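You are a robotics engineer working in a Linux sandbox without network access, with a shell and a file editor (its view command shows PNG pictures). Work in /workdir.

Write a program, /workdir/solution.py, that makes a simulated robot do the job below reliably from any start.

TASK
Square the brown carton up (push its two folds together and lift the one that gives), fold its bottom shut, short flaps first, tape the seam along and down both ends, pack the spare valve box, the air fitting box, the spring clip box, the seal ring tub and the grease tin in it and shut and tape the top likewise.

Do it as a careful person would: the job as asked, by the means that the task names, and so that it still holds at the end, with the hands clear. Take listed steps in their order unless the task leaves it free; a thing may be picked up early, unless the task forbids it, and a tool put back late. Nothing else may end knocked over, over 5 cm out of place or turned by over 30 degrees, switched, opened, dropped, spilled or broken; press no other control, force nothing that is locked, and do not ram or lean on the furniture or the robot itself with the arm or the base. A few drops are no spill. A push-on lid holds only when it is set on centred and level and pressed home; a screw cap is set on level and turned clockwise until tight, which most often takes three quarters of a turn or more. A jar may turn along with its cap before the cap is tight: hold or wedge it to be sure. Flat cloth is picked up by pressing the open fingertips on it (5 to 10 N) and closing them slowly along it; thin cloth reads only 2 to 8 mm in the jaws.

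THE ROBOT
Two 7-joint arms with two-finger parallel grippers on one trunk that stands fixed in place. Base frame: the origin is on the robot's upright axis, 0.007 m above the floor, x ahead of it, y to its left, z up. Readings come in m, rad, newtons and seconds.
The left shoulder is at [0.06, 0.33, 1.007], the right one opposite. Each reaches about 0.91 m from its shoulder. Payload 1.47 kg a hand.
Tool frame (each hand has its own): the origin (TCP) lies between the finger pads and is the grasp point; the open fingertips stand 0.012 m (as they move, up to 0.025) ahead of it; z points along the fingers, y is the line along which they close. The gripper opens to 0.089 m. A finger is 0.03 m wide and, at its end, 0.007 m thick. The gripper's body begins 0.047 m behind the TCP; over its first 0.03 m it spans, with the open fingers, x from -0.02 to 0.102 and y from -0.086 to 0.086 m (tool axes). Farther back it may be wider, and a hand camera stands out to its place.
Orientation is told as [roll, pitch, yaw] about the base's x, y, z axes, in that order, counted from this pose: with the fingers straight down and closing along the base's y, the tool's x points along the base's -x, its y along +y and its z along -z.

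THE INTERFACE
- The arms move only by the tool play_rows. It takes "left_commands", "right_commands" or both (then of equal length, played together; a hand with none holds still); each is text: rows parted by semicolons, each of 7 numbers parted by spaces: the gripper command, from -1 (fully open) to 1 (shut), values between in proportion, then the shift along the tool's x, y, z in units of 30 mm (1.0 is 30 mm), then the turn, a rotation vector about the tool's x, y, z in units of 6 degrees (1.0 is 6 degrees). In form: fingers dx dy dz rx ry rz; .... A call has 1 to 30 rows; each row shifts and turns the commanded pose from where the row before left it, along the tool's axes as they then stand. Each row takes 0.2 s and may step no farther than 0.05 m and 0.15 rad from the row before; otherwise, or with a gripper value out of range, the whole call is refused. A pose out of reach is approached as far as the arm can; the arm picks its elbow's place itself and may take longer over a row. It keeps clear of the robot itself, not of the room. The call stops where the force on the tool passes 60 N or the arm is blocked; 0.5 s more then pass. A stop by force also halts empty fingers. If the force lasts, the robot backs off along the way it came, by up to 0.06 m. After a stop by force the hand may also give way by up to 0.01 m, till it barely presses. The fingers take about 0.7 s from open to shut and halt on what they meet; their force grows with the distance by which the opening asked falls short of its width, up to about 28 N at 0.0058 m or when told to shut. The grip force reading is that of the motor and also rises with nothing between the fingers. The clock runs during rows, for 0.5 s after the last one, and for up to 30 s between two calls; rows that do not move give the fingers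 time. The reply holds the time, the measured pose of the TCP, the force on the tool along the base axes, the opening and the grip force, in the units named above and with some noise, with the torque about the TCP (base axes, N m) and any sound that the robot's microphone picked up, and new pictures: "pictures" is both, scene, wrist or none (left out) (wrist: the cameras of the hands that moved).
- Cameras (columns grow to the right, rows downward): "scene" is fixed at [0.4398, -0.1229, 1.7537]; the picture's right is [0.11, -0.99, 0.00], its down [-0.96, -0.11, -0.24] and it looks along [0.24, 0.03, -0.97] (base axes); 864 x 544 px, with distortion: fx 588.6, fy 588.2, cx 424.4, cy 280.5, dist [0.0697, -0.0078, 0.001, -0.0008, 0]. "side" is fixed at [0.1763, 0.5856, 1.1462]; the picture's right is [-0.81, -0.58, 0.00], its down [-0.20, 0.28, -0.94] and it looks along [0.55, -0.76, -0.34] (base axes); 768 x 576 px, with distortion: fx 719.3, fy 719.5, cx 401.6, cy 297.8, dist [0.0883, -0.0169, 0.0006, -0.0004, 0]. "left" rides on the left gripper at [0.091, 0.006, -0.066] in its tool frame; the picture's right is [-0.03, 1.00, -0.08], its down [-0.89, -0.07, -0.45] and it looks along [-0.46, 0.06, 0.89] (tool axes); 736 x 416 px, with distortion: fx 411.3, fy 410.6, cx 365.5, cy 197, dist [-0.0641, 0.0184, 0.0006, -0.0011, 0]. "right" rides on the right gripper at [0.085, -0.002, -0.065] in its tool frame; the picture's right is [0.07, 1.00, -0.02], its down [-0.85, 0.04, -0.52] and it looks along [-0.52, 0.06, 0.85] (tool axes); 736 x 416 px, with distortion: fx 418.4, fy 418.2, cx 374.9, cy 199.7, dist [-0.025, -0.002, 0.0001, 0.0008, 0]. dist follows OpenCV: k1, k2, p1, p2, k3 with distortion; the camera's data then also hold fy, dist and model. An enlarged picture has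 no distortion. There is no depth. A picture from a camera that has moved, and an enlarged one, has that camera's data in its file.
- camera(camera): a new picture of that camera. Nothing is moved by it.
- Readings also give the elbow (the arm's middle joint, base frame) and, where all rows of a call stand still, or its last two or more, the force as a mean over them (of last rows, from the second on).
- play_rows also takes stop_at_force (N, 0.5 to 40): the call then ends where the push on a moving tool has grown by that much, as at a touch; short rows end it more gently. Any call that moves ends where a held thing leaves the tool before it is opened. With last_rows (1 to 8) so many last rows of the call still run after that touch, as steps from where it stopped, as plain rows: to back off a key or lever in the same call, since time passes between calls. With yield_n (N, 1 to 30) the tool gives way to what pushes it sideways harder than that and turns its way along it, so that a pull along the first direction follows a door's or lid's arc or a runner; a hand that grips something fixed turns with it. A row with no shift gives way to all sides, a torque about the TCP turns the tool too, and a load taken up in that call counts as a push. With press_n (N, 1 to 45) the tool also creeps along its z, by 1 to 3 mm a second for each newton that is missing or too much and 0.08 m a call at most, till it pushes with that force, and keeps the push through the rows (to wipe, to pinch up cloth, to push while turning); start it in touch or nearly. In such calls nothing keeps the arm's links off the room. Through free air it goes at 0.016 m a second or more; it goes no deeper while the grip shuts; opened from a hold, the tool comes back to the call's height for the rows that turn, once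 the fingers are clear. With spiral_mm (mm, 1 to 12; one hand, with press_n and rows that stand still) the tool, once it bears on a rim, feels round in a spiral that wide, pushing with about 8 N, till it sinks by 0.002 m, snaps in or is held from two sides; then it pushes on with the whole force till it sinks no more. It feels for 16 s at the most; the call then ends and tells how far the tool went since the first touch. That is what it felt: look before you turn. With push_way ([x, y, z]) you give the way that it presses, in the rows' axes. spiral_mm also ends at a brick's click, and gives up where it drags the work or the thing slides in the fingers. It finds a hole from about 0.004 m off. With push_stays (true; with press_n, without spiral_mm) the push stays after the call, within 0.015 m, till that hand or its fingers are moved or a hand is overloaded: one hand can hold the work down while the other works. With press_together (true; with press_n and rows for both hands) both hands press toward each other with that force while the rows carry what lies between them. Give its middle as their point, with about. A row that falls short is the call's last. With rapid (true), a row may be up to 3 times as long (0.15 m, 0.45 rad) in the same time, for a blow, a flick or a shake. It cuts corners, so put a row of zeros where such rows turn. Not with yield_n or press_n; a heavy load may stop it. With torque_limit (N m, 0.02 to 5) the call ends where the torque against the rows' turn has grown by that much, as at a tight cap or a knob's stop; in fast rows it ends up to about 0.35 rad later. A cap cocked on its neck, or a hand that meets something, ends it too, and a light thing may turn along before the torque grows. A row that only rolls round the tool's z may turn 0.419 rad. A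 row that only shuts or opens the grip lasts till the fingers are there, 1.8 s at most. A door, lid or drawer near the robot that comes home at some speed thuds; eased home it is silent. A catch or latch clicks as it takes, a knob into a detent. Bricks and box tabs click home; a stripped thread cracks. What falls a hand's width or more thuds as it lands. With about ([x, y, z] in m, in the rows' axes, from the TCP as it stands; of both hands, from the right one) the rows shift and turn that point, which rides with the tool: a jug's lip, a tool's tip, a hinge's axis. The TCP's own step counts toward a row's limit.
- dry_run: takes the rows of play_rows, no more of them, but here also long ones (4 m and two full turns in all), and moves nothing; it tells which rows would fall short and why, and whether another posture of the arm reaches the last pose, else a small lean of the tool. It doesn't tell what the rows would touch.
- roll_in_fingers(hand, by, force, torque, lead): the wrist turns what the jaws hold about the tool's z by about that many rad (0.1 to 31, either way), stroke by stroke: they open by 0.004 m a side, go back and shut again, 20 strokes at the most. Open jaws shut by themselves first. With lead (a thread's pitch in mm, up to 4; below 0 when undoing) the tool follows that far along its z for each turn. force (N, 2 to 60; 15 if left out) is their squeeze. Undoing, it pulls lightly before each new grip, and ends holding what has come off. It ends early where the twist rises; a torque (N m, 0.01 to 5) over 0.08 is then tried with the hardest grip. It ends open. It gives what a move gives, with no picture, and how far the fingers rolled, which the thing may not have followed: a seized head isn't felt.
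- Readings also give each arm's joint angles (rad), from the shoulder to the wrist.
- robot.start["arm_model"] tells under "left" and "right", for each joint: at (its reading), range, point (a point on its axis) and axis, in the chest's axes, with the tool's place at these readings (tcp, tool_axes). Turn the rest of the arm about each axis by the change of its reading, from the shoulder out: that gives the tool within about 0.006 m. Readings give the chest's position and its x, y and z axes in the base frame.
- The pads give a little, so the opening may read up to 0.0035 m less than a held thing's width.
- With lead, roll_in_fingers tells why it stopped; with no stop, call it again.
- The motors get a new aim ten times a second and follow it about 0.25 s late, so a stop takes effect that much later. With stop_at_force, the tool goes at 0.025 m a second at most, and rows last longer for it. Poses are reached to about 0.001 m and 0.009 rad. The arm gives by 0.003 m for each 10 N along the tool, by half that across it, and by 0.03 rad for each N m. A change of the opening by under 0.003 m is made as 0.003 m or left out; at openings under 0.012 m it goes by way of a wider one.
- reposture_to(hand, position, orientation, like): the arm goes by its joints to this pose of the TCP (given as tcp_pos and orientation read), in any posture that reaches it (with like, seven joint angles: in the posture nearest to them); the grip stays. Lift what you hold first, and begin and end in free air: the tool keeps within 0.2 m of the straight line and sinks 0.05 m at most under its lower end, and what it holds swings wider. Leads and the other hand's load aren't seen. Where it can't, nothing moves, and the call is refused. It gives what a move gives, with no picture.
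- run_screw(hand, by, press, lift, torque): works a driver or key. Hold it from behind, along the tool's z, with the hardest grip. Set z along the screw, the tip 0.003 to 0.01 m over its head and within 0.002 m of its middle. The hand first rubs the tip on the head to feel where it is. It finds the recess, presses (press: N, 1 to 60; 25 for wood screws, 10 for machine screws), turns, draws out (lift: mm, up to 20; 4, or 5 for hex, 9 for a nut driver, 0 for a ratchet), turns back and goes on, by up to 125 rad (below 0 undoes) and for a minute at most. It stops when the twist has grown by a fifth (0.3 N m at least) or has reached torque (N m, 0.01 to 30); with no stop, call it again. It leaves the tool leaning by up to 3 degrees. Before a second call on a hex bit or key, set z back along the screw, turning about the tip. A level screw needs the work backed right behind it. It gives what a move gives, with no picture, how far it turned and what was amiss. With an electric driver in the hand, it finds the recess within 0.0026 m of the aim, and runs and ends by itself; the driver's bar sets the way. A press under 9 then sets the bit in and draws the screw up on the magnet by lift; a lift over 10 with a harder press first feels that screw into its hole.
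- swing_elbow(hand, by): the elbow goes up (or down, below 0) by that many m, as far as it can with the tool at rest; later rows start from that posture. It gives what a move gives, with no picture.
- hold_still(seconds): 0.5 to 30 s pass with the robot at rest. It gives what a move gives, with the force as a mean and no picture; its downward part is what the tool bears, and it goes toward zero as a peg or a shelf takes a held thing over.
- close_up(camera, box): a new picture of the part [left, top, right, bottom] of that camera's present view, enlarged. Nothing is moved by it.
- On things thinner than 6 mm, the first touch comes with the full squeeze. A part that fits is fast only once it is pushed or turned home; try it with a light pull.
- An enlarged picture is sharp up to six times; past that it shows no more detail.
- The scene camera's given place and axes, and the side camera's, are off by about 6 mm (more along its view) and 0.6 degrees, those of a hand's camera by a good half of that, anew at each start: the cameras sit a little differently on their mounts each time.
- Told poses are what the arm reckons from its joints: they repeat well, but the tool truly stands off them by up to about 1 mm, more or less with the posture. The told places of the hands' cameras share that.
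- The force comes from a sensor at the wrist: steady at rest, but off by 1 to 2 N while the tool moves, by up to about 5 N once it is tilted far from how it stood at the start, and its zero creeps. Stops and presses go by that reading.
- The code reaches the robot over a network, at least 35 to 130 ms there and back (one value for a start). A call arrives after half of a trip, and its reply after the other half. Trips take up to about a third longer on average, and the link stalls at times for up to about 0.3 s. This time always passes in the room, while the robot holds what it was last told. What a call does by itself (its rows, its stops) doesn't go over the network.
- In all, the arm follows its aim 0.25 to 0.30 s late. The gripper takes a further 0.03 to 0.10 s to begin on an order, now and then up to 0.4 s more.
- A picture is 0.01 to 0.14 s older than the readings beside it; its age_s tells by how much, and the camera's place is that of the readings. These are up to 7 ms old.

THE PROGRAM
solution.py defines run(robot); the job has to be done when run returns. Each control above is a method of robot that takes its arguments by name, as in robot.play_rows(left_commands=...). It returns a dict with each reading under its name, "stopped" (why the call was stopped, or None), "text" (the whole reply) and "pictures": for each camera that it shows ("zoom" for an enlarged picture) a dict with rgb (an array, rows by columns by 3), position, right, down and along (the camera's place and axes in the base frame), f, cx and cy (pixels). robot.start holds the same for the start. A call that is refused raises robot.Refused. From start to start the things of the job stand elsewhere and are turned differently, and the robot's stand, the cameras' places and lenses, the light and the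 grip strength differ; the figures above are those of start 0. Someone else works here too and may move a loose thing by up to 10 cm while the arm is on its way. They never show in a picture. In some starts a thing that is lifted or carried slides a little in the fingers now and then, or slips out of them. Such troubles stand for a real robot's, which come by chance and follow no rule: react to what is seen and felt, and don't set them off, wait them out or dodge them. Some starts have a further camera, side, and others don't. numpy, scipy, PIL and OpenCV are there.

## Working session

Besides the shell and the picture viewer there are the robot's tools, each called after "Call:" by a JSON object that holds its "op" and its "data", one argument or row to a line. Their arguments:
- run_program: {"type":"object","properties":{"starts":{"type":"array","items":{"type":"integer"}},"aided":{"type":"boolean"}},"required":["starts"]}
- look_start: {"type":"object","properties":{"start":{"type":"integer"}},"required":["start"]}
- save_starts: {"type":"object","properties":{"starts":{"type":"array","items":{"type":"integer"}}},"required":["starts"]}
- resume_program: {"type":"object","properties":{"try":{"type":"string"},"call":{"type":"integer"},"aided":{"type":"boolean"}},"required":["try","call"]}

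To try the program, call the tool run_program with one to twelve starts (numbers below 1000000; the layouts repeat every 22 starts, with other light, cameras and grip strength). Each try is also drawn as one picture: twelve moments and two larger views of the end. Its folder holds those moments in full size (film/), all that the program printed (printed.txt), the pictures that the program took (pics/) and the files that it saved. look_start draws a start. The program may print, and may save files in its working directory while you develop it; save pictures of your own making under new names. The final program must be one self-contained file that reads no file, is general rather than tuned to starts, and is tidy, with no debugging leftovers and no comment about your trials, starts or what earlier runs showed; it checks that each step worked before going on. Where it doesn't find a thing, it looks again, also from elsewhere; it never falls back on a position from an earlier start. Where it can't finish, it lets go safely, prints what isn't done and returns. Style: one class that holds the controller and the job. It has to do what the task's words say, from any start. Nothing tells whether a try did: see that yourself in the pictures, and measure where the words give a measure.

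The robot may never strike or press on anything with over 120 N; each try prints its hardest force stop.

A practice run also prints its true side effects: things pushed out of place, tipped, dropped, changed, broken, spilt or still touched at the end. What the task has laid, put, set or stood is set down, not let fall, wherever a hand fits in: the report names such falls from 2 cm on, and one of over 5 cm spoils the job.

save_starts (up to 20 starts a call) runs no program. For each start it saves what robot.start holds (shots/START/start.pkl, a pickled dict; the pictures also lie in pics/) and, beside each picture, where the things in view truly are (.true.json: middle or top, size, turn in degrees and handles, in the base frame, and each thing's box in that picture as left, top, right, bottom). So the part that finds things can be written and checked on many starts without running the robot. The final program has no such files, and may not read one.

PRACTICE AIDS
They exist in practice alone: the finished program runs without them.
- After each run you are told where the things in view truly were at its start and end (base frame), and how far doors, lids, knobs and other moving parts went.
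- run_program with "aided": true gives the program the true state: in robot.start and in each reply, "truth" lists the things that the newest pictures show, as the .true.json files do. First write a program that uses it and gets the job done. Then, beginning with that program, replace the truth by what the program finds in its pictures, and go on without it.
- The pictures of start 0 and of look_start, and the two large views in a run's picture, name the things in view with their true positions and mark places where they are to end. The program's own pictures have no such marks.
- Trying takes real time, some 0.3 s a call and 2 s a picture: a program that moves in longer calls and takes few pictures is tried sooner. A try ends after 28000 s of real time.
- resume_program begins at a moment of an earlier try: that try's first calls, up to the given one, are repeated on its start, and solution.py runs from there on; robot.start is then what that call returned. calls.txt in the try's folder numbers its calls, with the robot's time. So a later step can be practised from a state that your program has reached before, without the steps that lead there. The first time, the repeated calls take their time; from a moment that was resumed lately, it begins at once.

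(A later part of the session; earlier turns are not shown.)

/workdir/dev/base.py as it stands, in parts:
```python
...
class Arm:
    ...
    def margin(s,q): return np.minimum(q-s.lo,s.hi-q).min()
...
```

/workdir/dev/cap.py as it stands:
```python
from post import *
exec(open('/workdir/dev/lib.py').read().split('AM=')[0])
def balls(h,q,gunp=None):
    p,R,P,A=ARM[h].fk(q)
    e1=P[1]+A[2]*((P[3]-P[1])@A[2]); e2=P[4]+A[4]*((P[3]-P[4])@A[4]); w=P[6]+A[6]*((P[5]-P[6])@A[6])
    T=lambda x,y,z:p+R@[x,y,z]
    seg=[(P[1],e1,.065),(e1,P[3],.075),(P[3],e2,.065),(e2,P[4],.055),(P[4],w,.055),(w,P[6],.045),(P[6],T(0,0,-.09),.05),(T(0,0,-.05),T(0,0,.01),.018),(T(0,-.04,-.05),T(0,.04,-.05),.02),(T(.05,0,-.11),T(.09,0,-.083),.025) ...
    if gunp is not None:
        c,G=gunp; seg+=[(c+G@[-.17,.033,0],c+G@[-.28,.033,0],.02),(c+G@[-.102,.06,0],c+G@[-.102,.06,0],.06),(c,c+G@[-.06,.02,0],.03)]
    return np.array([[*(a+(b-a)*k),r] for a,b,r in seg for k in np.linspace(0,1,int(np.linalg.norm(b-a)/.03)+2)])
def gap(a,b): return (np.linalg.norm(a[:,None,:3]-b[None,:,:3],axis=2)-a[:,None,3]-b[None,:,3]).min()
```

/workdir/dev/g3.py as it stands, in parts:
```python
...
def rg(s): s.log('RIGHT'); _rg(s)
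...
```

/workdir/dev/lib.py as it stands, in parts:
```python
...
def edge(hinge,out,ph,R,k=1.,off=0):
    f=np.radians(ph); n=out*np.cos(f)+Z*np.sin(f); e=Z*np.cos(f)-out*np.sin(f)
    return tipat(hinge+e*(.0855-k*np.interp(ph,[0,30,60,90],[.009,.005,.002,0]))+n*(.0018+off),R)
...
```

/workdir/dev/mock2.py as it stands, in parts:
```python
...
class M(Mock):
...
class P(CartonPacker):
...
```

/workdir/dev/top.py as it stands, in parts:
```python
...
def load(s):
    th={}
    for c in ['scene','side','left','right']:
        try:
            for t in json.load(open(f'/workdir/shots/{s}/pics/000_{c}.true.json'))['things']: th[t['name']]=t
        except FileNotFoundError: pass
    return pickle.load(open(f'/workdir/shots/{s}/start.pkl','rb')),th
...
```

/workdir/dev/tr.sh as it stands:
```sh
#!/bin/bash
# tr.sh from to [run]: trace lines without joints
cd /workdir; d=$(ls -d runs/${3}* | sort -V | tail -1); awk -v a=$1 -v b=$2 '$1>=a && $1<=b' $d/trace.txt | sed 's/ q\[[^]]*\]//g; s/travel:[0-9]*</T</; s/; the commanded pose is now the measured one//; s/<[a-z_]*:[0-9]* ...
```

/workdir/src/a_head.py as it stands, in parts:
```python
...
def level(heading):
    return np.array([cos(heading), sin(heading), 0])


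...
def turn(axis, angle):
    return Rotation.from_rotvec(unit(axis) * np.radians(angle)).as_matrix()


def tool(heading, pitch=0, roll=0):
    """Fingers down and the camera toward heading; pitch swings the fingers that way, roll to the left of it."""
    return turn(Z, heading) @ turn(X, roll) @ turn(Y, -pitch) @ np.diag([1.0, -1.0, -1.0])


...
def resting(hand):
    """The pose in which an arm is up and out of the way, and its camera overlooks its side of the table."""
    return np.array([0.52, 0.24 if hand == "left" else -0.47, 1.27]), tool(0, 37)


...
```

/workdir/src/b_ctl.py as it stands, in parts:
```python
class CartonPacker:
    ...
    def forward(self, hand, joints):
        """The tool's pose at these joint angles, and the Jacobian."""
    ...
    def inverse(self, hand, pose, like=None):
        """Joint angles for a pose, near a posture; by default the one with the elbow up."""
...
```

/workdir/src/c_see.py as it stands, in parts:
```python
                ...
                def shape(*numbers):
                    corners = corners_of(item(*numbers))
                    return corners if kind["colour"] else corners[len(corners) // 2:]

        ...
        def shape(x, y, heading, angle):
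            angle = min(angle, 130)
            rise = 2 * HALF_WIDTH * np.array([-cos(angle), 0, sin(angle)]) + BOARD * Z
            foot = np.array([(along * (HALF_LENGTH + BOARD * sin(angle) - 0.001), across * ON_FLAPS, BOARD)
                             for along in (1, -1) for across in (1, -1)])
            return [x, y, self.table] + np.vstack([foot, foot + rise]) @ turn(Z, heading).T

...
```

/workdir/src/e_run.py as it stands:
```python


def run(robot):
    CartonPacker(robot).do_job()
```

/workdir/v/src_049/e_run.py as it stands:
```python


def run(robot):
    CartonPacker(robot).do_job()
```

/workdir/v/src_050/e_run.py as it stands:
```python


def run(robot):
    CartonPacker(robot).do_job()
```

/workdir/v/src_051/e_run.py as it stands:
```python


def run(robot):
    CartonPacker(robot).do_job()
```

View /workdir/v/a.png

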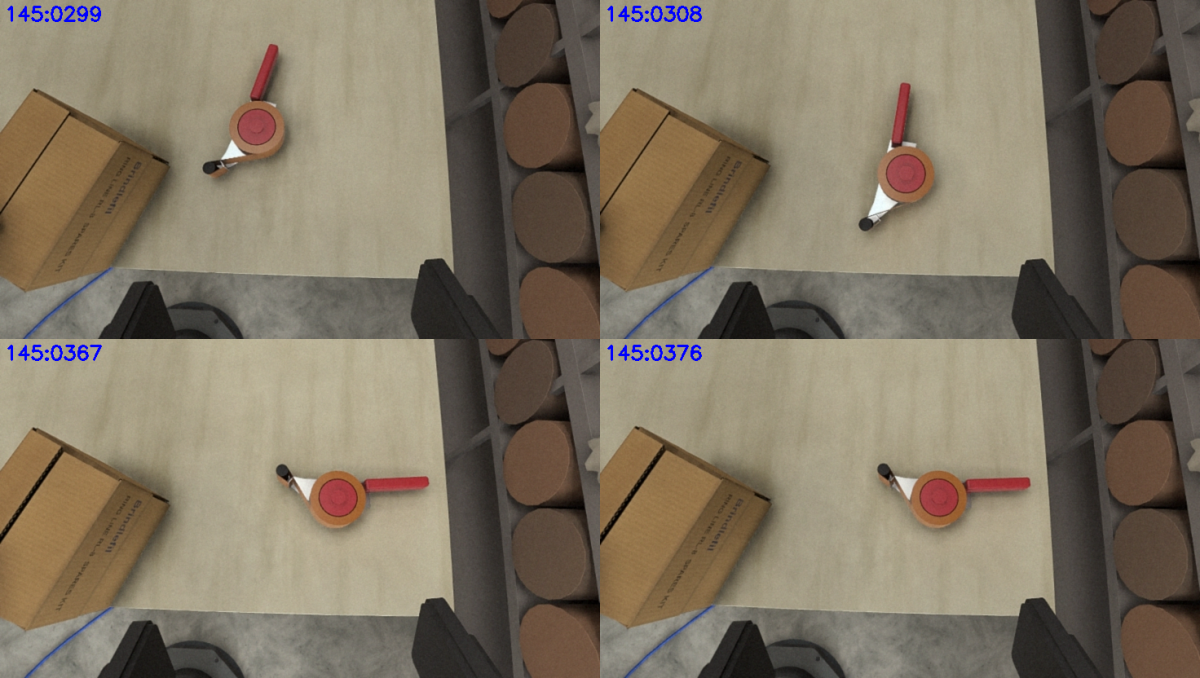

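```bash
cd /workdir; (dev/tr.sh 218 228 054_start145; echo; dev/tr.sh 354 364 054_start145; echo; dev/tr.sh 524 534 054_start145; echo;  dev/tr.sh 229 239 054_start144; echo; dev/tr.sh 386 396 054_start147) | sed 's/l p\[[^r]* r p/r p/'; cat dev/build.py | head -80
```

```text
218 412 T r p[792 -599 890] F[-0.1 0.3 0.6] o88.8/0 
219 414 grip_handle:1375 r p[794 -600 835] F[0.0 0.3 0.5] o49.7/0 
220 416 grip_handle:1376 r p[794 -599 789] F[0.0 0.4 0.7] o49.7/0 
221 418 fingers:481 r p[794 -599 790] F[-0.6 0.6 1.8] o22.1/28 
222 424 right_gun:1433 r p[572 -451 1081] F[-0.3 -0.1 -4.0] o22.1/28 
223 432 right_gun:1435 r p[502 -499 852] F[-1.1 -0.5 0.3] o22.1/28 
224 433 right_gun:1435 r p[493 -499 820] F[0.5 -0.6 0.0] o22.1/28 
225 434 right_gun:1438 r p[492 -500 811] F[-0.7 -1.1 0.5] o22.1/28  TOUCH
226 436 fingers:481 r p[492 -499 813] F[-0.2 -0.7 0.3] o49.7/0 
227 438 leave_handle:1385 r p[450 -498 942] F[0.0 -0.4 0.2] o49.7/0 
228 440 T r p[520 -470 1270] F[-0.2 -0.2 0.4] o49.7/0 

354 681 T r p[797 -511 889] F[0.0 -0.3 0.1] o88.8/0 
355 682 grip_handle:1375 r p[796 -511 834] F[-0.1 -0.3 0.0] o49.9/0 
356 685 grip_handle:1376 r p[796 -510 789] F[-0.1 -0.3 0.2] o49.9/0 
357 686 fingers:481 r p[796 -510 790] F[-0.1 -0.1 0.3] o22.1/28 
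358 691 right_gun:1433 r p[571 -450 1081] F[0.2 0.0 -0.1] o0.0/20 stopped in row 22 (right hand): the held thing left the tool
359 697 right_gun:1433 r p[570 -450 1082] F[0.2 -0.5 0.5] o0.0/19 
360 704 right_gun:1435 r p[501 -500 851] F[-0.2 -0.8 0.5] o0.0/20 
361 705 right_gun:1435 r p[493 -500 818] F[-0.2 -0.8 0.3] o0.0/19 
362 707 right_gun:1438 r p[492 -500 792] F[-0.3 -0.9 0.4] o0.0/20 
363 708 fingers:481 r p[492 -500 792] F[-0.3 -0.8 0.3] o49.9/0 
364 710 leave_handle:1385 r p[451 -500 922] F[-0.6 -0.3 0.1] o49.9/0 

524 960 T r p[666 -722 888] F[-0.1 0.1 0.7] o88.8/0 
525 961 grip_handle:1375 r p[667 -722 835] F[0.2 0.2 0.8] o49.9/0 
526 965 grip_handle:1376 r p[666 -722 791] F[0.3 0.1 0.2] o49.9/0 
527 966 fingers:481 r p[666 -722 791] F[0.5 -0.1 0.9] o22.1/28 
528 973 right_gun:1433 r p[570 -450 1083] F[0.1 -0.3 -3.8] o22.1/28 
529 975 right_gun:1433 r p[570 -450 1083] F[-0.1 -1.1 -3.7] o22.1/28 
530 980 right_gun:1435 r p[534 -500 922] F[-0.5 -1.3 0.8] o0.0/22 stopped in row 27 (right hand): the held thing left the tool
531 983 right_gun:1435 r p[491 -500 818] F[-0.3 -1.3 0.6] o0.0/23 
532 984 right_gun:1438 r p[491 -500 793] F[-0.2 -1.0 0.7] o0.0/23 
533 986 fingers:481 r p[491 -500 793] F[-0.1 -1.1 0.6] o49.9/0 
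534 987 leave_handle:1385 r p[450 -500 923] F[0.1 -1.2 0.3] o49.9/0 

229 425 T r p[697 -392 894] F[0.8 -0.1 -0.3] o88.7/0 
230 427 grip_handle:1375 r p[698 -393 841] F[0.4 0.1 0.4] o49.5/0 
231 429 grip_handle:1376 r p[697 -393 795] F[0.6 0.2 0.2] o49.5/0 
232 430 fingers:481 r p[698 -393 796] F[1.4 0.3 1.4] o22.0/28 
233 436 right_gun:1433 r p[571 -450 1086] F[0.1 0.9 -4.0] o22.0/28 
234 443 right_gun:1435 r p[509 -501 860] F[0.9 0.1 -3.8] o22.0/28 
235 445 right_gun:1435 r p[499 -500 824] F[0.3 0.0 -3.7] o22.0/28 
236 447 right_gun:1438 r p[499 -501 798] F[0.5 0.2 -4.0] o22.0/28 
237 449 fingers:481 r p[499 -501 798] F[-0.1 0.6 0.1] o49.5/0 heard: thud
238 450 leave_handle:1385 r p[458 -500 928] F[0.3 -0.3 0.3] o49.5/0 
239 452 T r p[520 -470 1271] F[0.8 0.6 0.6] o49.5/0 

386 728 T r p[799 -499 892] F[0.2 0.0 -0.1] o88.7/0 
387 730 grip_handle:1375 r p[798 -500 839] F[0.0 -0.1 -0.1] o50.0/0 
388 733 grip_handle:1376 r p[797 -500 793] F[0.1 0.0 0.1] o50.0/0 
389 735 fingers:481 r p[799 -499 793] F[-0.7 -0.3 -0.3] o21.9/28 
390 742 right_gun:1433 r p[571 -450 1083] F[0.1 -0.2 -4.8] o21.9/28 
391 746 right_gun:1433 r p[570 -450 1084] F[0.2 0.1 -4.3] o21.9/28 
392 752 right_gun:1435 r p[526 -499 870] F[-0.1 -0.1 -4.3] o21.9/28 
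393 754 right_gun:1435 r p[512 -500 821] F[-0.1 -0.4 -4.1] o21.9/28 
394 756 right_gun:1438 r p[511 -499 797] F[0.3 0.2 -4.1] o21.9/28 
395 758 fingers:481 r p[511 -499 797] F[-0.2 -0.3 1.3] o50.3/0 
396 760 leave_handle:1385 r p[472 -500 926] F[0.3 0.1 -0.3] o50.3/0 
"""build.py final | build.py dev [last] [extra.py]"""
import sys,glob
src=''.join(open(f).read() for f in sorted(glob.glob('/workdir/src/[a-d]_*.py')))
a=sys.argv[1:]; extra=''
if a[-1].endswith('.py'): extra=open(a.pop()).read()
if a[0]=='final': out=''.join(l for l in src.splitlines(True) if 'self.dbg' not in l)+open('/workdir/src/e_run.py').read()
else: out=src+open('/workdir/dev/shim.py').read()+'LAST=%d\n'%(int(a[1]) if len(a)>1 else 99)
out+=extra
open('/workdir/solution.py','w').write(out); compile(out,'s','exec')
```

```bash
cd /workdir
cat dev/mock3.py; sed -n 1,70p dev/mock.py; python3 - <<'E'
import pickle,glob
s=pickle.load(open(sorted(glob.glob('shots/*/start.pkl'))[0],'rb'))
print(s['arm_model']['right']['range'])
E
grep -n "def look_for_gun" -A32 src/c_see.py; grep -n "def hand_points" -A14 src/a_head.py; grep -n "def grip_on_gun" -A8 src/a_head.py
```

```text
"""kinematic test of the fallen-gun recovery"""
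import sys; A=sys.argv[1:]; sys.argv=sys.argv[:1]+['0']
exec(open('/workdir/dev/mock2.py').read())
class Q(P):
    def fetch_gun(s): print('F',end=''); CartonPacker.fetch_gun(s); s.gun=s.gun[0]+s.way,s.gun[1]
    def pull_gun(s): print('P',end=''); CartonPacker.pull_gun(s); s.gun=s.gun[0]+s.way,s.gun[1]
    def drag(s,h,p,way,**k): s.way=way; super().drag(h,p,way,**k)
    def right_gun(s):
        g=s.gun; super().right_gun()
        if s.gun is g: print('R',end=''); s.gun=np.array([s.spot[0]+.14,-.53,s.table+.029]),np.eye(3)
for i in range(int(A[0]),int(A[1])):
    N=i%22; m=M(N); TH=load(N)[1]; s=Q(m); s.k=0; s.get_bearings(); rg=np.random.default_rng(i)
    while 1:
        R=turn(Z,rg.uniform(0,360))@turn(X,rg.choice([0,180,180])); c=s.spot+[rg.uniform(0,.22),rg.uniform(-.45,-.13),.029]; o=c-R@GUN_MIDDLE
        pts=np.array([o,o+R@[-.295,.033,0],o+R@[-.105,.06,0]])
        if (distance_to(s.standing_carton(),pts)>[.01,.01,.05]).all() and (pts[:,0]+[0,0,.05]).max()<s.spot[0]+.26: break
    s.gun=o,R
    try: s.take_gun(); print('.',end=' ')
    except RuntimeError as e: print('\n',i,np.round(c,2),round(heading_of(R[:,0])),round(R[2,2]),e,['%s:%d'%(f.name,f.lineno) for f in traceback.extract_tb(e.__traceback__)][2:5])
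"""kinematic stand-in: python3 dev/mock.py [start] runs solution.py"""
import sys; sys.path.insert(0,'/workdir/dev')
from util import *
class Mock:
    class Refused(Exception): pass
    def __init__(s,n,q=None):
        st,th=load(n); s.st=st; s.th=list(th.values())
        s.A={h:Arm(st,h) for h in ('left','right')}
        s.q=q or {h:np.array(st[h+'_joint angles']) for h in s.A}; s.o={h:.0888 for h in s.A}; s.t=0
        s.start=s.reply(); s.start['pictures']=st['pictures']; s.start['arm_model']=st['arm_model']; s.n=0
    def reply(s,text=''):
        r={'clock':s.t,'stopped':None,'text':text,'truth':s.th,'chest axes':s.st['chest axes'],'chest position':s.st['chest position'],'pictures':dict(s.st['pictures'],zoom=s.st['pictures']['scene'])}
        for h in s.A:
            p,R,pts,_=s.A[h].fk(s.q[h])
            r.update({h+'_tcp_pos':p.tolist(),h+'_orientation':Rot.from_matrix(R@DOWN).as_euler('xyz'),h+'_wrist_force':[0,0,0],h+'_mean force':[0,0,0],h+'_moment':[0,0,0],h+'_opening':s.o[h],h+'_finger_force':0,h+'_joint angles':s.q[h].round(2).tolist(),h+'_elbow':pts[3]})
        return r
    def play_rows(s,left_commands=None,right_commands=None,**k):
        text=''
        for h,c in (('left',left_commands),('right',right_commands)):
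            if not c: continue
            p,R=s.A[h].fk(s.q[h])[:2]
            for i,row in enumerate(c.split(';')):
                v=np.array(row.split(),float); assert np.linalg.norm(v[1:4])*.03<=.05 and np.linalg.norm(v[4:])*np.radians(6)<=.15
                p=p+R@v[1:4]*.03; R=R@Rot.from_rotvec(v[4:]*np.radians(6)).as_matrix(); s.o[h]=(1-v[0])*.0444
                q,e=s.A[h].ik(p,R,s.q[h])
                if e>.002: text='%s hand out of reach row %d err %.3f q %s'%(h,i,e,q.round(2)); break
                if np.abs(q-s.q[h]).max()>.5: print('   !jump',h,i,s.q[h].round(2),q.round(2))
                s.q[h]=q
        s.t+=.2*(i+1)+.5
        return s.reply(text)
    def reposture_to(s,hand,position,orientation,like=None):
        R=Rot.from_euler('xyz',orientation).as_matrix()@DOWN
        q,e=s.A[hand].ik(np.array(position),R,s.q[hand] if like is None else like,200)
        if e>.002: raise s.Refused('no ik %s'%q)
        s.q[hand]=q; return s.reply()
    def camera(s,**k): return s.reply()
    close_up=hold_still=swing_elbow=camera
if __name__=='__main__':
    ns={}; exec(open('/workdir/solution.py').read(),ns); ns['logto']=lambda:None
    ns['run'](Mock(int(sys.argv[1]) if len(sys.argv)>1 else 0))
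[[-3.05433, 3.05433], [-2.02458, 2.05949], [-3.05433, 3.05433], [-0.05236, 3.15905], [-3.05433, 3.05433], [-1.65806, 3.10669], [-3.05433, 3.05433]]
258:    def look_for_gun(self):
259-        views = ((0.8, -0.58, 0, 20), (0.68, -0.65, -40, 5), (0.75, -0.3, 35, 22))
260-        poses = [viewing(np.array([x, y, self.table]), heading, slant, 0.5) for x, y, heading, slant in views]
261-        for picture in self.pictures_from("right", resting("right"), *poses):
262-            self.gun = self.find_gun(picture)
263-            if self.gun:
264-                return
265-        raise RuntimeError("the tape gun was not found")
266-
267-    def look_closely_at_gun(self):
268-        """Measures the gun from above its handle; returns whether it is still where it was."""
269-        self.travel("right", shifted(self.holding_gun(self.gun), 0.1 * Z))
270-        before, self.gun = self.gun, self.find_gun(self.picture("right"))
271-        return self.gun and np.linalg.norm(self.gun[0] - before[0]) < 0.025
272-
273-    def tape_is_laid(self):
274-        """Whether tape is seen all along the seam and down both ends."""
275-        if not self.shows_tape(self.look_at_carton(shut=True), [(along, 0) for along in np.linspace(-0.11, 0.11, 12)]):
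276-            return False
277-        for hand, end, across, heading in (("left", 1, 0.11, -65), ("right", -1, -0.15, 62)):
278-            self.travel(hand, placed(self.at(0.265 * end + 0.015, across, self.middle + 0.25), tool(heading, 68), LENS))
279-            picture = self.picture(hand)
280-            self.rest(hand)
281-            if not self.shows_tape(picture, [(end * (HALF_LENGTH + BOARD), down) for down in (0.016, 0.032, 0.052)]):
282-                return False
283-        return True
153:def hand_points(pose, opening):
154-    """The outermost points of a hand: fingers, knuckles, body, camera and wrist."""
155-    spots = []
156-    for side in (1, -1):
157-        for x in (-0.0155, 0, 0.0155):
158-            spots += [(x, side * (opening / 2 + 0.0065), 0.022), (x, side * (opening / 2 + 0.0125), 0.008),
159-                      (x, side * opening / 2, 0.022)]
160-        spots += [(0, side * (0.054 + 0.38 * opening), -0.055), (-0.056, side * 0.017, -0.082),
161-                  (0.11, side * 0.021, -0.07), (0, side * 0.05, -0.16), (side * 0.05, 0, -0.16)]
162-    return pose[0] + np.array(spots) @ pose[1].T
163-
164-
165-def project(picture, points):
166-    """The pixels at which a picture shows points."""
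167-    axes = np.array([picture["right"], picture["down"], picture["along"]])
118:def grip_on_gun(x=0, y=0, z=0, sag=0):
119-    """The hand's pose in the gun's frame, after the gun has slid, and has sagged about the fingertips."""
120-    return placed(GUN_GRIP + [x, y, z] + tool(0, GUN_PITCH) @ TIP, tool(0, GUN_PITCH + sag))
121-
122-
123-def viewing(point, heading, slant, distance):
124-    """The pose in which a hand's camera looks at a point from a distance; slant counts from straight down."""
125-    return placed(point + distance * (cos(slant) * Z - sin(slant) * level(heading)), tool(heading, slant + 31), LENS)
126-
```

```bash
cd /workdir; cat dev/mock2.py | head -60; cat > dev/t35.py <<'E'
import sys; sys.argv=sys.argv[:1]+['0']
exec(open('/workdir/dev/mock2.py').read())
m=M(0); TH=load(0)[1]; s=P(m); s.k=0
for x in (.465,.545):
  for y in (-.5,-.58):
    for h,p in ((0,90),(0,80),(-15,80)):
        pos=np.array([x,y,.79])
        try:
            q=s.inverse('right',(pos+[-.02,0,.1],tool(h,p))); q0=s.inverse('right',(pos,tool(h,p)),q); q=q0
            for r in range(0,-181,-10): q=s.inverse('right',(pos,turn(level(h),r)@tool(h,p)),q)
            print(x,y,h,p,q0.round(2),q.round(2))
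        except RuntimeError as e: print(x,y,h,p,e,r,q.round(2))
E
python3 dev/t35.py
```

```text
"""kinematic dry run of the whole job on saved layouts: mock2.py starts..."""
import sys,time,glob,os,traceback; sys.path.insert(0,'/workdir/dev')
from mock import Mock,load,np
from cap import balls,gap
exec(''.join(open(f).read() for f in sorted(glob.glob('/workdir/src/[a-d]_*.py'))))
# front edge x at y=0, slope deg, left edge y at x=.6
E={0:(.495,2,.47),1:(.52,5,.47),2:(.485,-4,.40),3:(.49,0,.42),4:(.495,0,.44),5:(.545,-2,.42),6:(.485,3,.45),7:(.48,5,.36),8:(.475,3,.5),9:(.51,-4,.38),10:(.50,7,.45),11:(.495,-5,.30),12:(.48,5,.46),13:(.485,-6,.35),14:(.465,-6,.37),15:(.51,6,.5),16:(.495,-4,.48),17:(.53,4,.49),18:(.48,1,.44),19:(.525,3,.45),20:(.485,7,.48),21:(.48,4,.44)}
class M(Mock):
    worst=(9,); marg=(9,)
    def check(s):
        w='<'.join('%s:%d'%(f.name,f.lineno) for f in traceback.extract_stack()[::-1] if f.name not in('check','play_rows','reposture_to','call','move','shift','move_pairs','reposture','travel'))[:50]
        s.worst=min(s.worst,(round(gap(balls('left',s.q['left']),balls('right',s.q['right'])),3),w)); s.marg=min(s.marg,*[(round(s.A[h].margin(s.q[h]),2),h,w) for h in s.q])
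    def play_rows(s,**k):
        r=super().play_rows(**k); s.check()
        if 'reach' in r['text']: print('   ',r['text'])
        return r
    def reposture_to(s,**k): r=super().reposture_to(**k); s.t+=3; s.check(); return r
class P(CartonPacker):
    def picture(s,c,**k): return None
    def calibrate(s,h):
        if h=='left': s.survey(None)
    def find_edges(s,p): x,a,y=np.add(E[N%22],np.random.default_rng(N).normal(0,1,3)*[.008,1,.012]*(N>21)); s.edges=[(level(a),x*cos(a)),(level(a-90),level(a-90)@[.6,y,0])]
    def survey(s,p):
        s.table=TH['grease tin']['foot_top_z'][0]
        for n in ITEMS: t=TH[n]; s.items[n]=dict(foot=np.array([*t['centre'][:2],s.table]),heading=t['yaw'],size=tuple(t['size']),round=ITEMS[n]['round'])
        t=TH['brown carton']; s.foot=np.array([*t['centre'][:2],s.table]); s.heading=t['yaw']+180; s.angle=2
        rg=np.random.default_rng(N)
        for _ in range(99*(N>21)):
            n=rg.choice(list(ITEMS)); it=dict(s.items[n],foot=s.items[n]['foot']+rg.uniform(.05,.1)*level(rg.uniform(0,360))); o=outline_of(it)
            if s.inside_table(o).min()>.01 and min(distance_to(t,o).min() for t in s.others(n)+[s.flat_carton()])>.012: s.items[n]=it; break
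        x,y,a={1:(.87,-.55,20),8:(.78,-.53,60),11:(.69,-.72,60),17:(.86,-.5,70),15:(.83,-.53,-20),13:(.7,-.71,-30),2:(.72,-.66,-35),10:(.86,-.5,25)}.get(N%22,(.78,-.57,-20))
        G=turn(Z,a); s.gun=s.gun_home=np.array([x,y,s.table+.054])-G@GUN_HUB,G
    def find_item(s,p,n): return dict(s.items[n],size=np.array(s.items[n]['size']))
    def find_sleeve(s,*p): return s.angle
    def find_carton(s,*a,**k): return 0
    def find_gun(s,p): return s.gun
    def find_gun_in_hand(s,p): return np.array([0,0,0,7.*s.holding['right']])
    def shows_tape(s,*a): return True
    def has_hold(s,h): return True
    def nudge_sleeve(s): super().nudge_sleeve(); s.foot=s.foot+.04*level(s.heading); print('nudge',end=' ')
    def put_gun_back(s): super().put_gun_back(); s.gun=s.place_for_gun()
    def open_sleeve(s):
        a=s.plan_clasp(); super().open_sleeve(); print('clasp',a,end=' ')
        if a==(0,0): s.angle=29
    def set_creases(s): super().set_creases(); s.angle=85
    def pull(s,n,pt): print('pull',n.split()[1],round(np.linalg.norm(pt-s.items[n]['foot']),2),end=' '); super().pull(n,pt); s.items[n]['foot']=pt
    def park(s,n,p,pi): s.parks+=1; super().park(n,p,pi)
    def pull_gun(s): print('pullgun',end=' '); super().pull_gun(); G=turn(Z,-25)@s.gun[1]; s.gun=s.gun[0]+(s.gun[1]-G)@[-.08,.05,0],G
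    def shift(s,h,*a,**k):
        if 'stop_at_force' in k: super().shift(h,a[0]*.45); return True
        return super().shift(h,*a,**k)
    def roll_on_wall(s,end,sl,*H): s.move(right=[s.roller_at(end*.126,h,sl) for h in H]); return end*.126
    def force(s,h): s.k+=1; return level(s.heading)*s.k*(3 if h=='left' else -3)
    def hold_seam(s): s.seam_held=True
    def roll_on_seam(s,h,*st):
        for a,sl in st: s.roll((a,h,sl))
        return h
    def grip(s,i): s.holding['left']=True
    def roll(s,*w): super().roll(*w); s.sounds=['snap','rip']; return 9
for N in map(int,sys.argv[2:]):Traceback (most recent call last):
  File "/workdir/dev/t35.py", line 9, in <module>
    q=s.inverse('right',(pos+[-.02,0,.1],tool(h,p))); q0=s.inverse('right',(pos,tool(h,p)),q); q=q0
                                                         ~~~~~~~~~^^^^^^^^^^^^^^^^^^^^^^^^^^^
  File "<string>", line 386, in inverse
RuntimeError: the right arm does not reach [ 0.465 -0.5    0.79 ]

During handling of the above exception, another exception occurred:

Traceback (most recent call last):
  File "/workdir/dev/t35.py", line 12, in <module>
    except RuntimeError as e: print(x,y,h,p,e,r,q.round(2))
                                              ^
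NameError: name 'r' is not defined
```

```bash
cd /workdir; cat > dev/t35.py <<'E'
import sys; sys.argv=sys.argv[:1]+['0']
exec(open('/workdir/dev/mock2.py').read())
m=M(0); TH=load(0)[1]; s=P(m); s.k=0; rg=np.random.default_rng(0); A=m.A['right']
for h,p in ((0,90),(0,80),(20,80)):
    out=[]
    for k in range(60):
        pos=np.array([.5,-.52,.79]); like=rg.uniform(-1,1,7)*[1.5,1,1.5,.3,3,.3,3]+[0,0,0,2,0,1.6,0]
        try:
            qa=s.inverse('right',(pos+[-.02,0,.1],tool(h,p)),like); q0=s.inverse('right',(pos,tool(h,p)),qa); q=q0; mg=9
            for r in range(0,-181,-10): q=s.inverse('right',(pos,turn(level(h),r)@tool(h,p)),q); mg=min(mg,A.margin(q))
            out.append((round(mg,2),qa.round(2).tolist(),q.round(2).tolist(),A.fk(q0)[2][3].round(2).tolist()))
        except RuntimeError as e: pass
    print(h,p)
    for o in sorted(out)[::-1][:6]: print(o)
print(s.inverse('right',resting('right')).round(2))
E
python3 dev/t35.py
```

```text
0 90
(np.float64(0.28), [-2.01, 0.5, 1.14, 2.71, 2.19, 1.09, 3.03], [-1.22, 0.69, 0.36, 2.54, 2.23, 1.42, -0.18], [0.07, -0.59, 1.16])
(np.float64(0.28), [-2.01, 0.5, 1.14, 2.71, 2.19, 1.09, 3.03], [-1.22, 0.69, 0.36, 2.54, 2.23, 1.42, -0.18], [0.07, -0.59, 1.16])
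(np.float64(0.28), [-2.01, 0.5, 1.14, 2.71, 2.19, 1.09, 3.03], [-1.22, 0.69, 0.36, 2.54, 2.23, 1.42, -0.18], [0.07, -0.59, 1.16])
(np.float64(0.28), [-2.01, 0.5, 1.14, 2.71, 2.19, 1.09, 3.03], [-1.22, 0.69, 0.36, 2.54, 2.23, 1.42, -0.18], [0.07, -0.59, 1.16])
(np.float64(0.28), [-2.01, 0.5, 1.14, 2.71, 2.19, 1.09, 3.03], [-1.22, 0.69, 0.36, 2.54, 2.23, 1.42, -0.18], [0.07, -0.59, 1.16])
(np.float64(0.28), [-2.01, 0.5, 1.14, 2.71, 2.19, 1.09, 3.03], [-1.22, 0.69, 0.36, 2.54, 2.23, 1.42, -0.18], [0.07, -0.59, 1.16])
0 80
(np.float64(0.26), [-2.24, 0.57, 1.46, 2.68, 2.28, 0.73, 3.03], [-1.08, 0.83, 0.2, 2.47, 2.18, 1.71, -0.21], [0.06, -0.57, 1.18])
(np.float64(0.26), [-2.24, 0.57, 1.46, 2.68, 2.28, 0.73, 3.03], [-1.08, 0.83, 0.2, 2.47, 2.18, 1.71, -0.21], [0.06, -0.57, 1.18])
(np.float64(0.26), [-2.24, 0.57, 1.46, 2.68, 2.28, 0.73, 3.03], [-1.08, 0.83, 0.2, 2.47, 2.18, 1.71, -0.21], [0.06, -0.57, 1.18])
(np.float64(0.12), [0.9, -0.57, -1.69, 2.68, 2.28, 0.73, 3.03], [2.06, -0.83, -2.94, 2.47, 2.18, 1.71, -0.21], [0.06, -0.57, 1.18])
20 80
(np.float64(0.02), [1.29, -1.01, -2.34, 2.35, -1.7, -0.74, 0.05], [1.29, -1.81, -2.33, 1.84, -2.22, -0.8, -3.03], [0.05, -0.63, 1.04])
(np.float64(0.02), [-1.82, 0.98, 0.77, 2.36, -1.68, -0.78, 0.04], [-1.85, 1.81, 0.82, 1.84, -2.22, -0.8, -3.03], [0.06, -0.62, 1.05])
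[-0.37 -0.35 -0.02  1.77  0.25  1.12 -0.43]
```

```bash
cd /workdir; cat > dev/t35.py <<'E'
import sys; sys.argv=sys.argv[:1]+['0']
exec(open('/workdir/dev/mock2.py').read())
m=M(0); TH=load(0)[1]; s=P(m); s.k=0; rg=np.random.default_rng(0); A=m.A['right']
for like in ([-1.3,.8,.4,2.5,-.9,-1.3,0],[-1.8,1,.8,2.4,-1.3,-1,0],[-1.6,1.2,.7,2.4,-1.2,-1.2,0]):
  for h,p in ((0,90),(0,80)):
    for x,y in ((.465,-.52),(.545,-.52),(.5,-.6)):
        pos=np.array([x,y,.79])
        try:
            qa=s.inverse('right',(pos+[-.02,0,.1],tool(h,p)),like); q0=s.inverse('right',(pos,tool(h,p)),qa); q=q0; mg=9
            for r in range(0,-161,-10): q=s.inverse('right',(pos,turn(level(h),r)@tool(h,p)),q); mg=min(mg,A.margin(q))
            print(h,p,x,y,round(mg,2),qa.round(2).tolist(),q.round(2).tolist(),A.fk(q0)[2][3].round(2).tolist())
        except RuntimeError as e: print(e)
E
python3 dev/t35.py; python3 - <<'E'
import cv2,glob
from PIL import Image
a=cv2.imread(sorted(glob.glob('/workdir/runs/054_start139/film/*'))[8]); print(a.shape); cv2.imwrite('/workdir/v/a.png',cv2.resize(a,None,fx=800/a.shape[1],fy=800/a.shape[1]))
E
```

```text
the right arm does not reach [ 0.465 -0.52   0.79 ]
the right arm does not reach [ 0.545 -0.52   0.79 ]
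0 90 0.5 -0.6 0.02 [-1.32, 0.89, 0.3, 2.36, -1.1, -1.4, -0.17] [-0.95, 1.2, 0.01, 2.07, -0.95, -1.64, -2.9] [0.17, -0.6, 1.06]
the right arm does not reach [ 0.465 -0.52   0.79 ]
the right arm does not reach [ 0.545 -0.52   0.79 ]
the right arm does not reach [ 0.5  -0.6   0.79]
the right arm does not reach [ 0.465 -0.52   0.79 ]
the right arm does not reach [ 0.545 -0.52   0.79 ]
0 90 0.5 -0.6 0.02 [-1.76, 1.07, 0.69, 2.4, -1.22, -1.06, -0.37] [-1.18, 1.22, 0.22, 2.1, -1.08, -1.47, -3.03] [0.07, -0.63, 1.02]
the right arm does not reach [ 0.465 -0.52   0.79 ]
the right arm does not reach [ 0.545 -0.52   0.79 ]
the right arm does not reach [ 0.5  -0.6   0.79]
the right arm does not reach [ 0.465 -0.52   0.79 ]
the right arm does not reach [ 0.545 -0.52   0.79 ]
0 90 0.5 -0.6 0.08 [-1.64, 1.0, 0.59, 2.39, -1.19, -1.16, -0.31] [-1.06, 1.2, 0.11, 2.08, -1.01, -1.56, -2.97] [0.1, -0.62, 1.03]
the right arm does not reach [ 0.465 -0.52   0.79 ]
the right arm does not reach [ 0.545 -0.52   0.79 ]
the right arm does not reach [ 0.5  -0.6   0.79]
(400, 640, 3)
```

View /workdir/v/a.png

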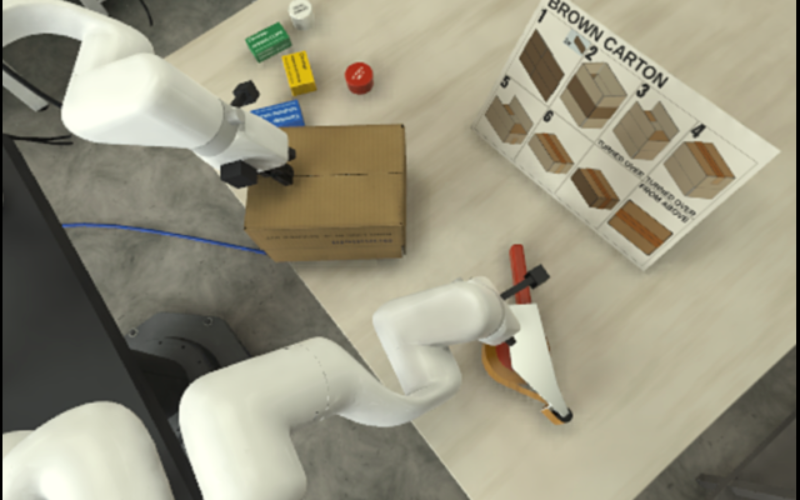

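```bash
cd /workdir; cat > dev/t35.py <<'E'
import sys; sys.argv=sys.argv[:1]+['0']
exec(open('/workdir/dev/mock2.py').read())
m=M(0); TH=load(0)[1]; s=P(m); s.k=0; rg=np.random.default_rng(0); A=m.A['right']
qr=s.inverse('right',resting('right'))
for like in ([-1.5, 1.0, 0.5, 2.4, 1.95, 1.25, 2.8],[-1.3, 1.1, 0.2, 2.3, 1.9, 1.5, 2.7]):
  for h,p in ((0,90),(-15,90)):
    for x,y in ((.465,-.55),(.545,-.55)):
        pos=np.array([x,y,.79])
        try:
            qa=s.inverse('right',(pos+[-.02,0,.12],tool(h,p)),like); q0=s.inverse('right',(pos,tool(h,p)),qa); q=q0; mg=A.margin(q0)
            for r in range(0,-181,-10): q=s.inverse('right',(pos,turn(level(h),r)@tool(h,p)),q); mg=min(mg,A.margin(q))
            print(h,p,x,y,round(mg,2),qa.round(2).tolist(),q.round(2).tolist(),A.fk(q0)[2][3].round(2).tolist())
        except RuntimeError as e: print(e)
print([s.forward('right',qr+t*(qa-qr))[0][0].round(2).tolist() for t in np.linspace(0,1,7)])
E
python3 dev/t35.py; grep -n "def find_edges" -A32 src/c_see.py
```

```text
0 90 0.465 -0.55 0.27 [-2.44, 0.8, 1.4, 2.71, 1.97, 0.75, 3.03] [-1.69, 0.81, 0.63, 2.52, 1.99, 1.19, -0.24] [-0.02, -0.59, 1.12]
0 90 0.545 -0.55 0.24 [-1.98, 0.63, 1.2, 2.53, 2.22, 0.91, 3.03] [-1.15, 0.73, 0.37, 2.38, 2.28, 1.34, -0.11] [0.08, -0.6, 1.14]
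-15 90 0.465 -0.55 0.41 [-2.36, 0.31, 1.48, 2.87, 2.51, 1.2, 3.03] [-1.07, 0.64, 0.22, 2.68, 2.52, 1.63, -0.2] [0.06, -0.58, 1.16]
-15 90 0.545 -0.55 0.27 [-1.73, 0.36, 1.09, 2.66, 2.72, 1.16, 2.98] [-0.72, 0.65, 0.13, 2.5, 2.78, 1.55, -0.07] [0.12, -0.58, 1.16]
0 90 0.465 -0.55 0.27 [-2.44, 0.8, 1.4, 2.71, 1.97, 0.75, 3.03] [-1.69, 0.81, 0.63, 2.52, 1.99, 1.19, -0.24] [-0.02, -0.59, 1.12]
0 90 0.545 -0.55 0.24 [-1.98, 0.63, 1.2, 2.53, 2.22, 0.91, 3.03] [-1.15, 0.73, 0.37, 2.38, 2.28, 1.34, -0.11] [0.08, -0.6, 1.14]
-15 90 0.465 -0.55 0.41 [-2.36, 0.31, 1.48, 2.87, 2.51, 1.2, 3.03] [-1.07, 0.64, 0.22, 2.68, 2.52, 1.63, -0.2] [0.06, -0.58, 1.16]
-15 90 0.545 -0.55 0.26 [-1.62, 0.29, 0.99, 2.67, 2.74, 1.19, 3.03] [-0.68, 0.65, 0.09, 2.5, 2.8, 1.56, -0.06] [0.13, -0.57, 1.16]
[[0.52, -0.47, 1.27], [0.55, -0.42, 1.17], [0.57, -0.4, 1.1], [0.59, -0.4, 1.05], [0.59, -0.44, 1.01], [0.57, -0.5, 0.97], [0.53, -0.55, 0.91]]
4:    def find_edges(self, pictures):
5-        """Finds the table's front and left edge: straight lines at its height, across which all pictures show a step."""
6-        def steps(heading, distances, stretch):
7-            points = distances[:, None, None] * level(heading) + stretch[:, None] * level(heading + 90) + self.table * Z
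8-            total, count = 0, 1
9-            for picture in pictures:
10-                pixels = [project(picture, points + by * level(heading)) for by in (0.004, -0.004)]
11-                inner, outer = (np.log(sample(picture, side) + 0.02) for side in pixels)
12-                plain = (in_view(picture, pixels[1]) & (np.ptp([inner, outer], axis=3).max(axis=0) < 0.3))[..., None]
13-                total, count = total + plain * np.clip(inner - outer, -0.3, 0.3), count + plain
14-            return np.percentile(np.linalg.norm(cv2.blur(total / count, (7, 3)), axis=2), 35, axis=1)
15-
16-        twists, distances = np.arange(-12, 12.1, 1), np.arange(0.42, 0.6, 0.002)
17-        scores = np.array([steps(twist, distances, np.arange(-0.06, 0.3, 0.004) - 0.5 * sin(twist)) for twist in twists])
18-        row, column = np.unravel_index(scores.argmax(), scores.shape)
19-        twist, front = twists[row], distances[column]
20-        self.dbg0 = scores
21-        distances = level(twist - 90) @ [0.6, 0.22, 0] - np.arange(0, 0.4, 0.002)
22-        scores = steps(twist - 90, distances, front + np.arange(0.02, 0.36, 0.004))
23-        self.dbg = scores
24-        self.edges = [(level(twist), front), (level(twist - 90), distances[np.argmax(scores > 0.4 * scores.max())] - 0.004)]
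25-
26-    def find_item(self, picture, name):
27-        """An item as a picture shows it on the table, or None."""
28-        kind, found = ITEMS[name], []
29-        length, width, height = kind["size"]
30-        for outline in patches(picture, *kind["colour"]) if kind["colour"] else self.white_lids(picture, height):
31-            (x, y), sides, heading = spread_of(picture, outline, self.table + height / 2)
32-            if not (0.7 * length < sides[0] < 2.2 * length and self.inside_table(np.array([x, y, 0])) > -0.01):
33-                continue
34-            for size in [kind["size"]] + [(length, height, width)] * (not kind["round"]):
35-                def item(x, y, heading, scale):
36-                    return dict(foot=np.array([x, y, self.table]), heading=heading, round=kind["round"],
```

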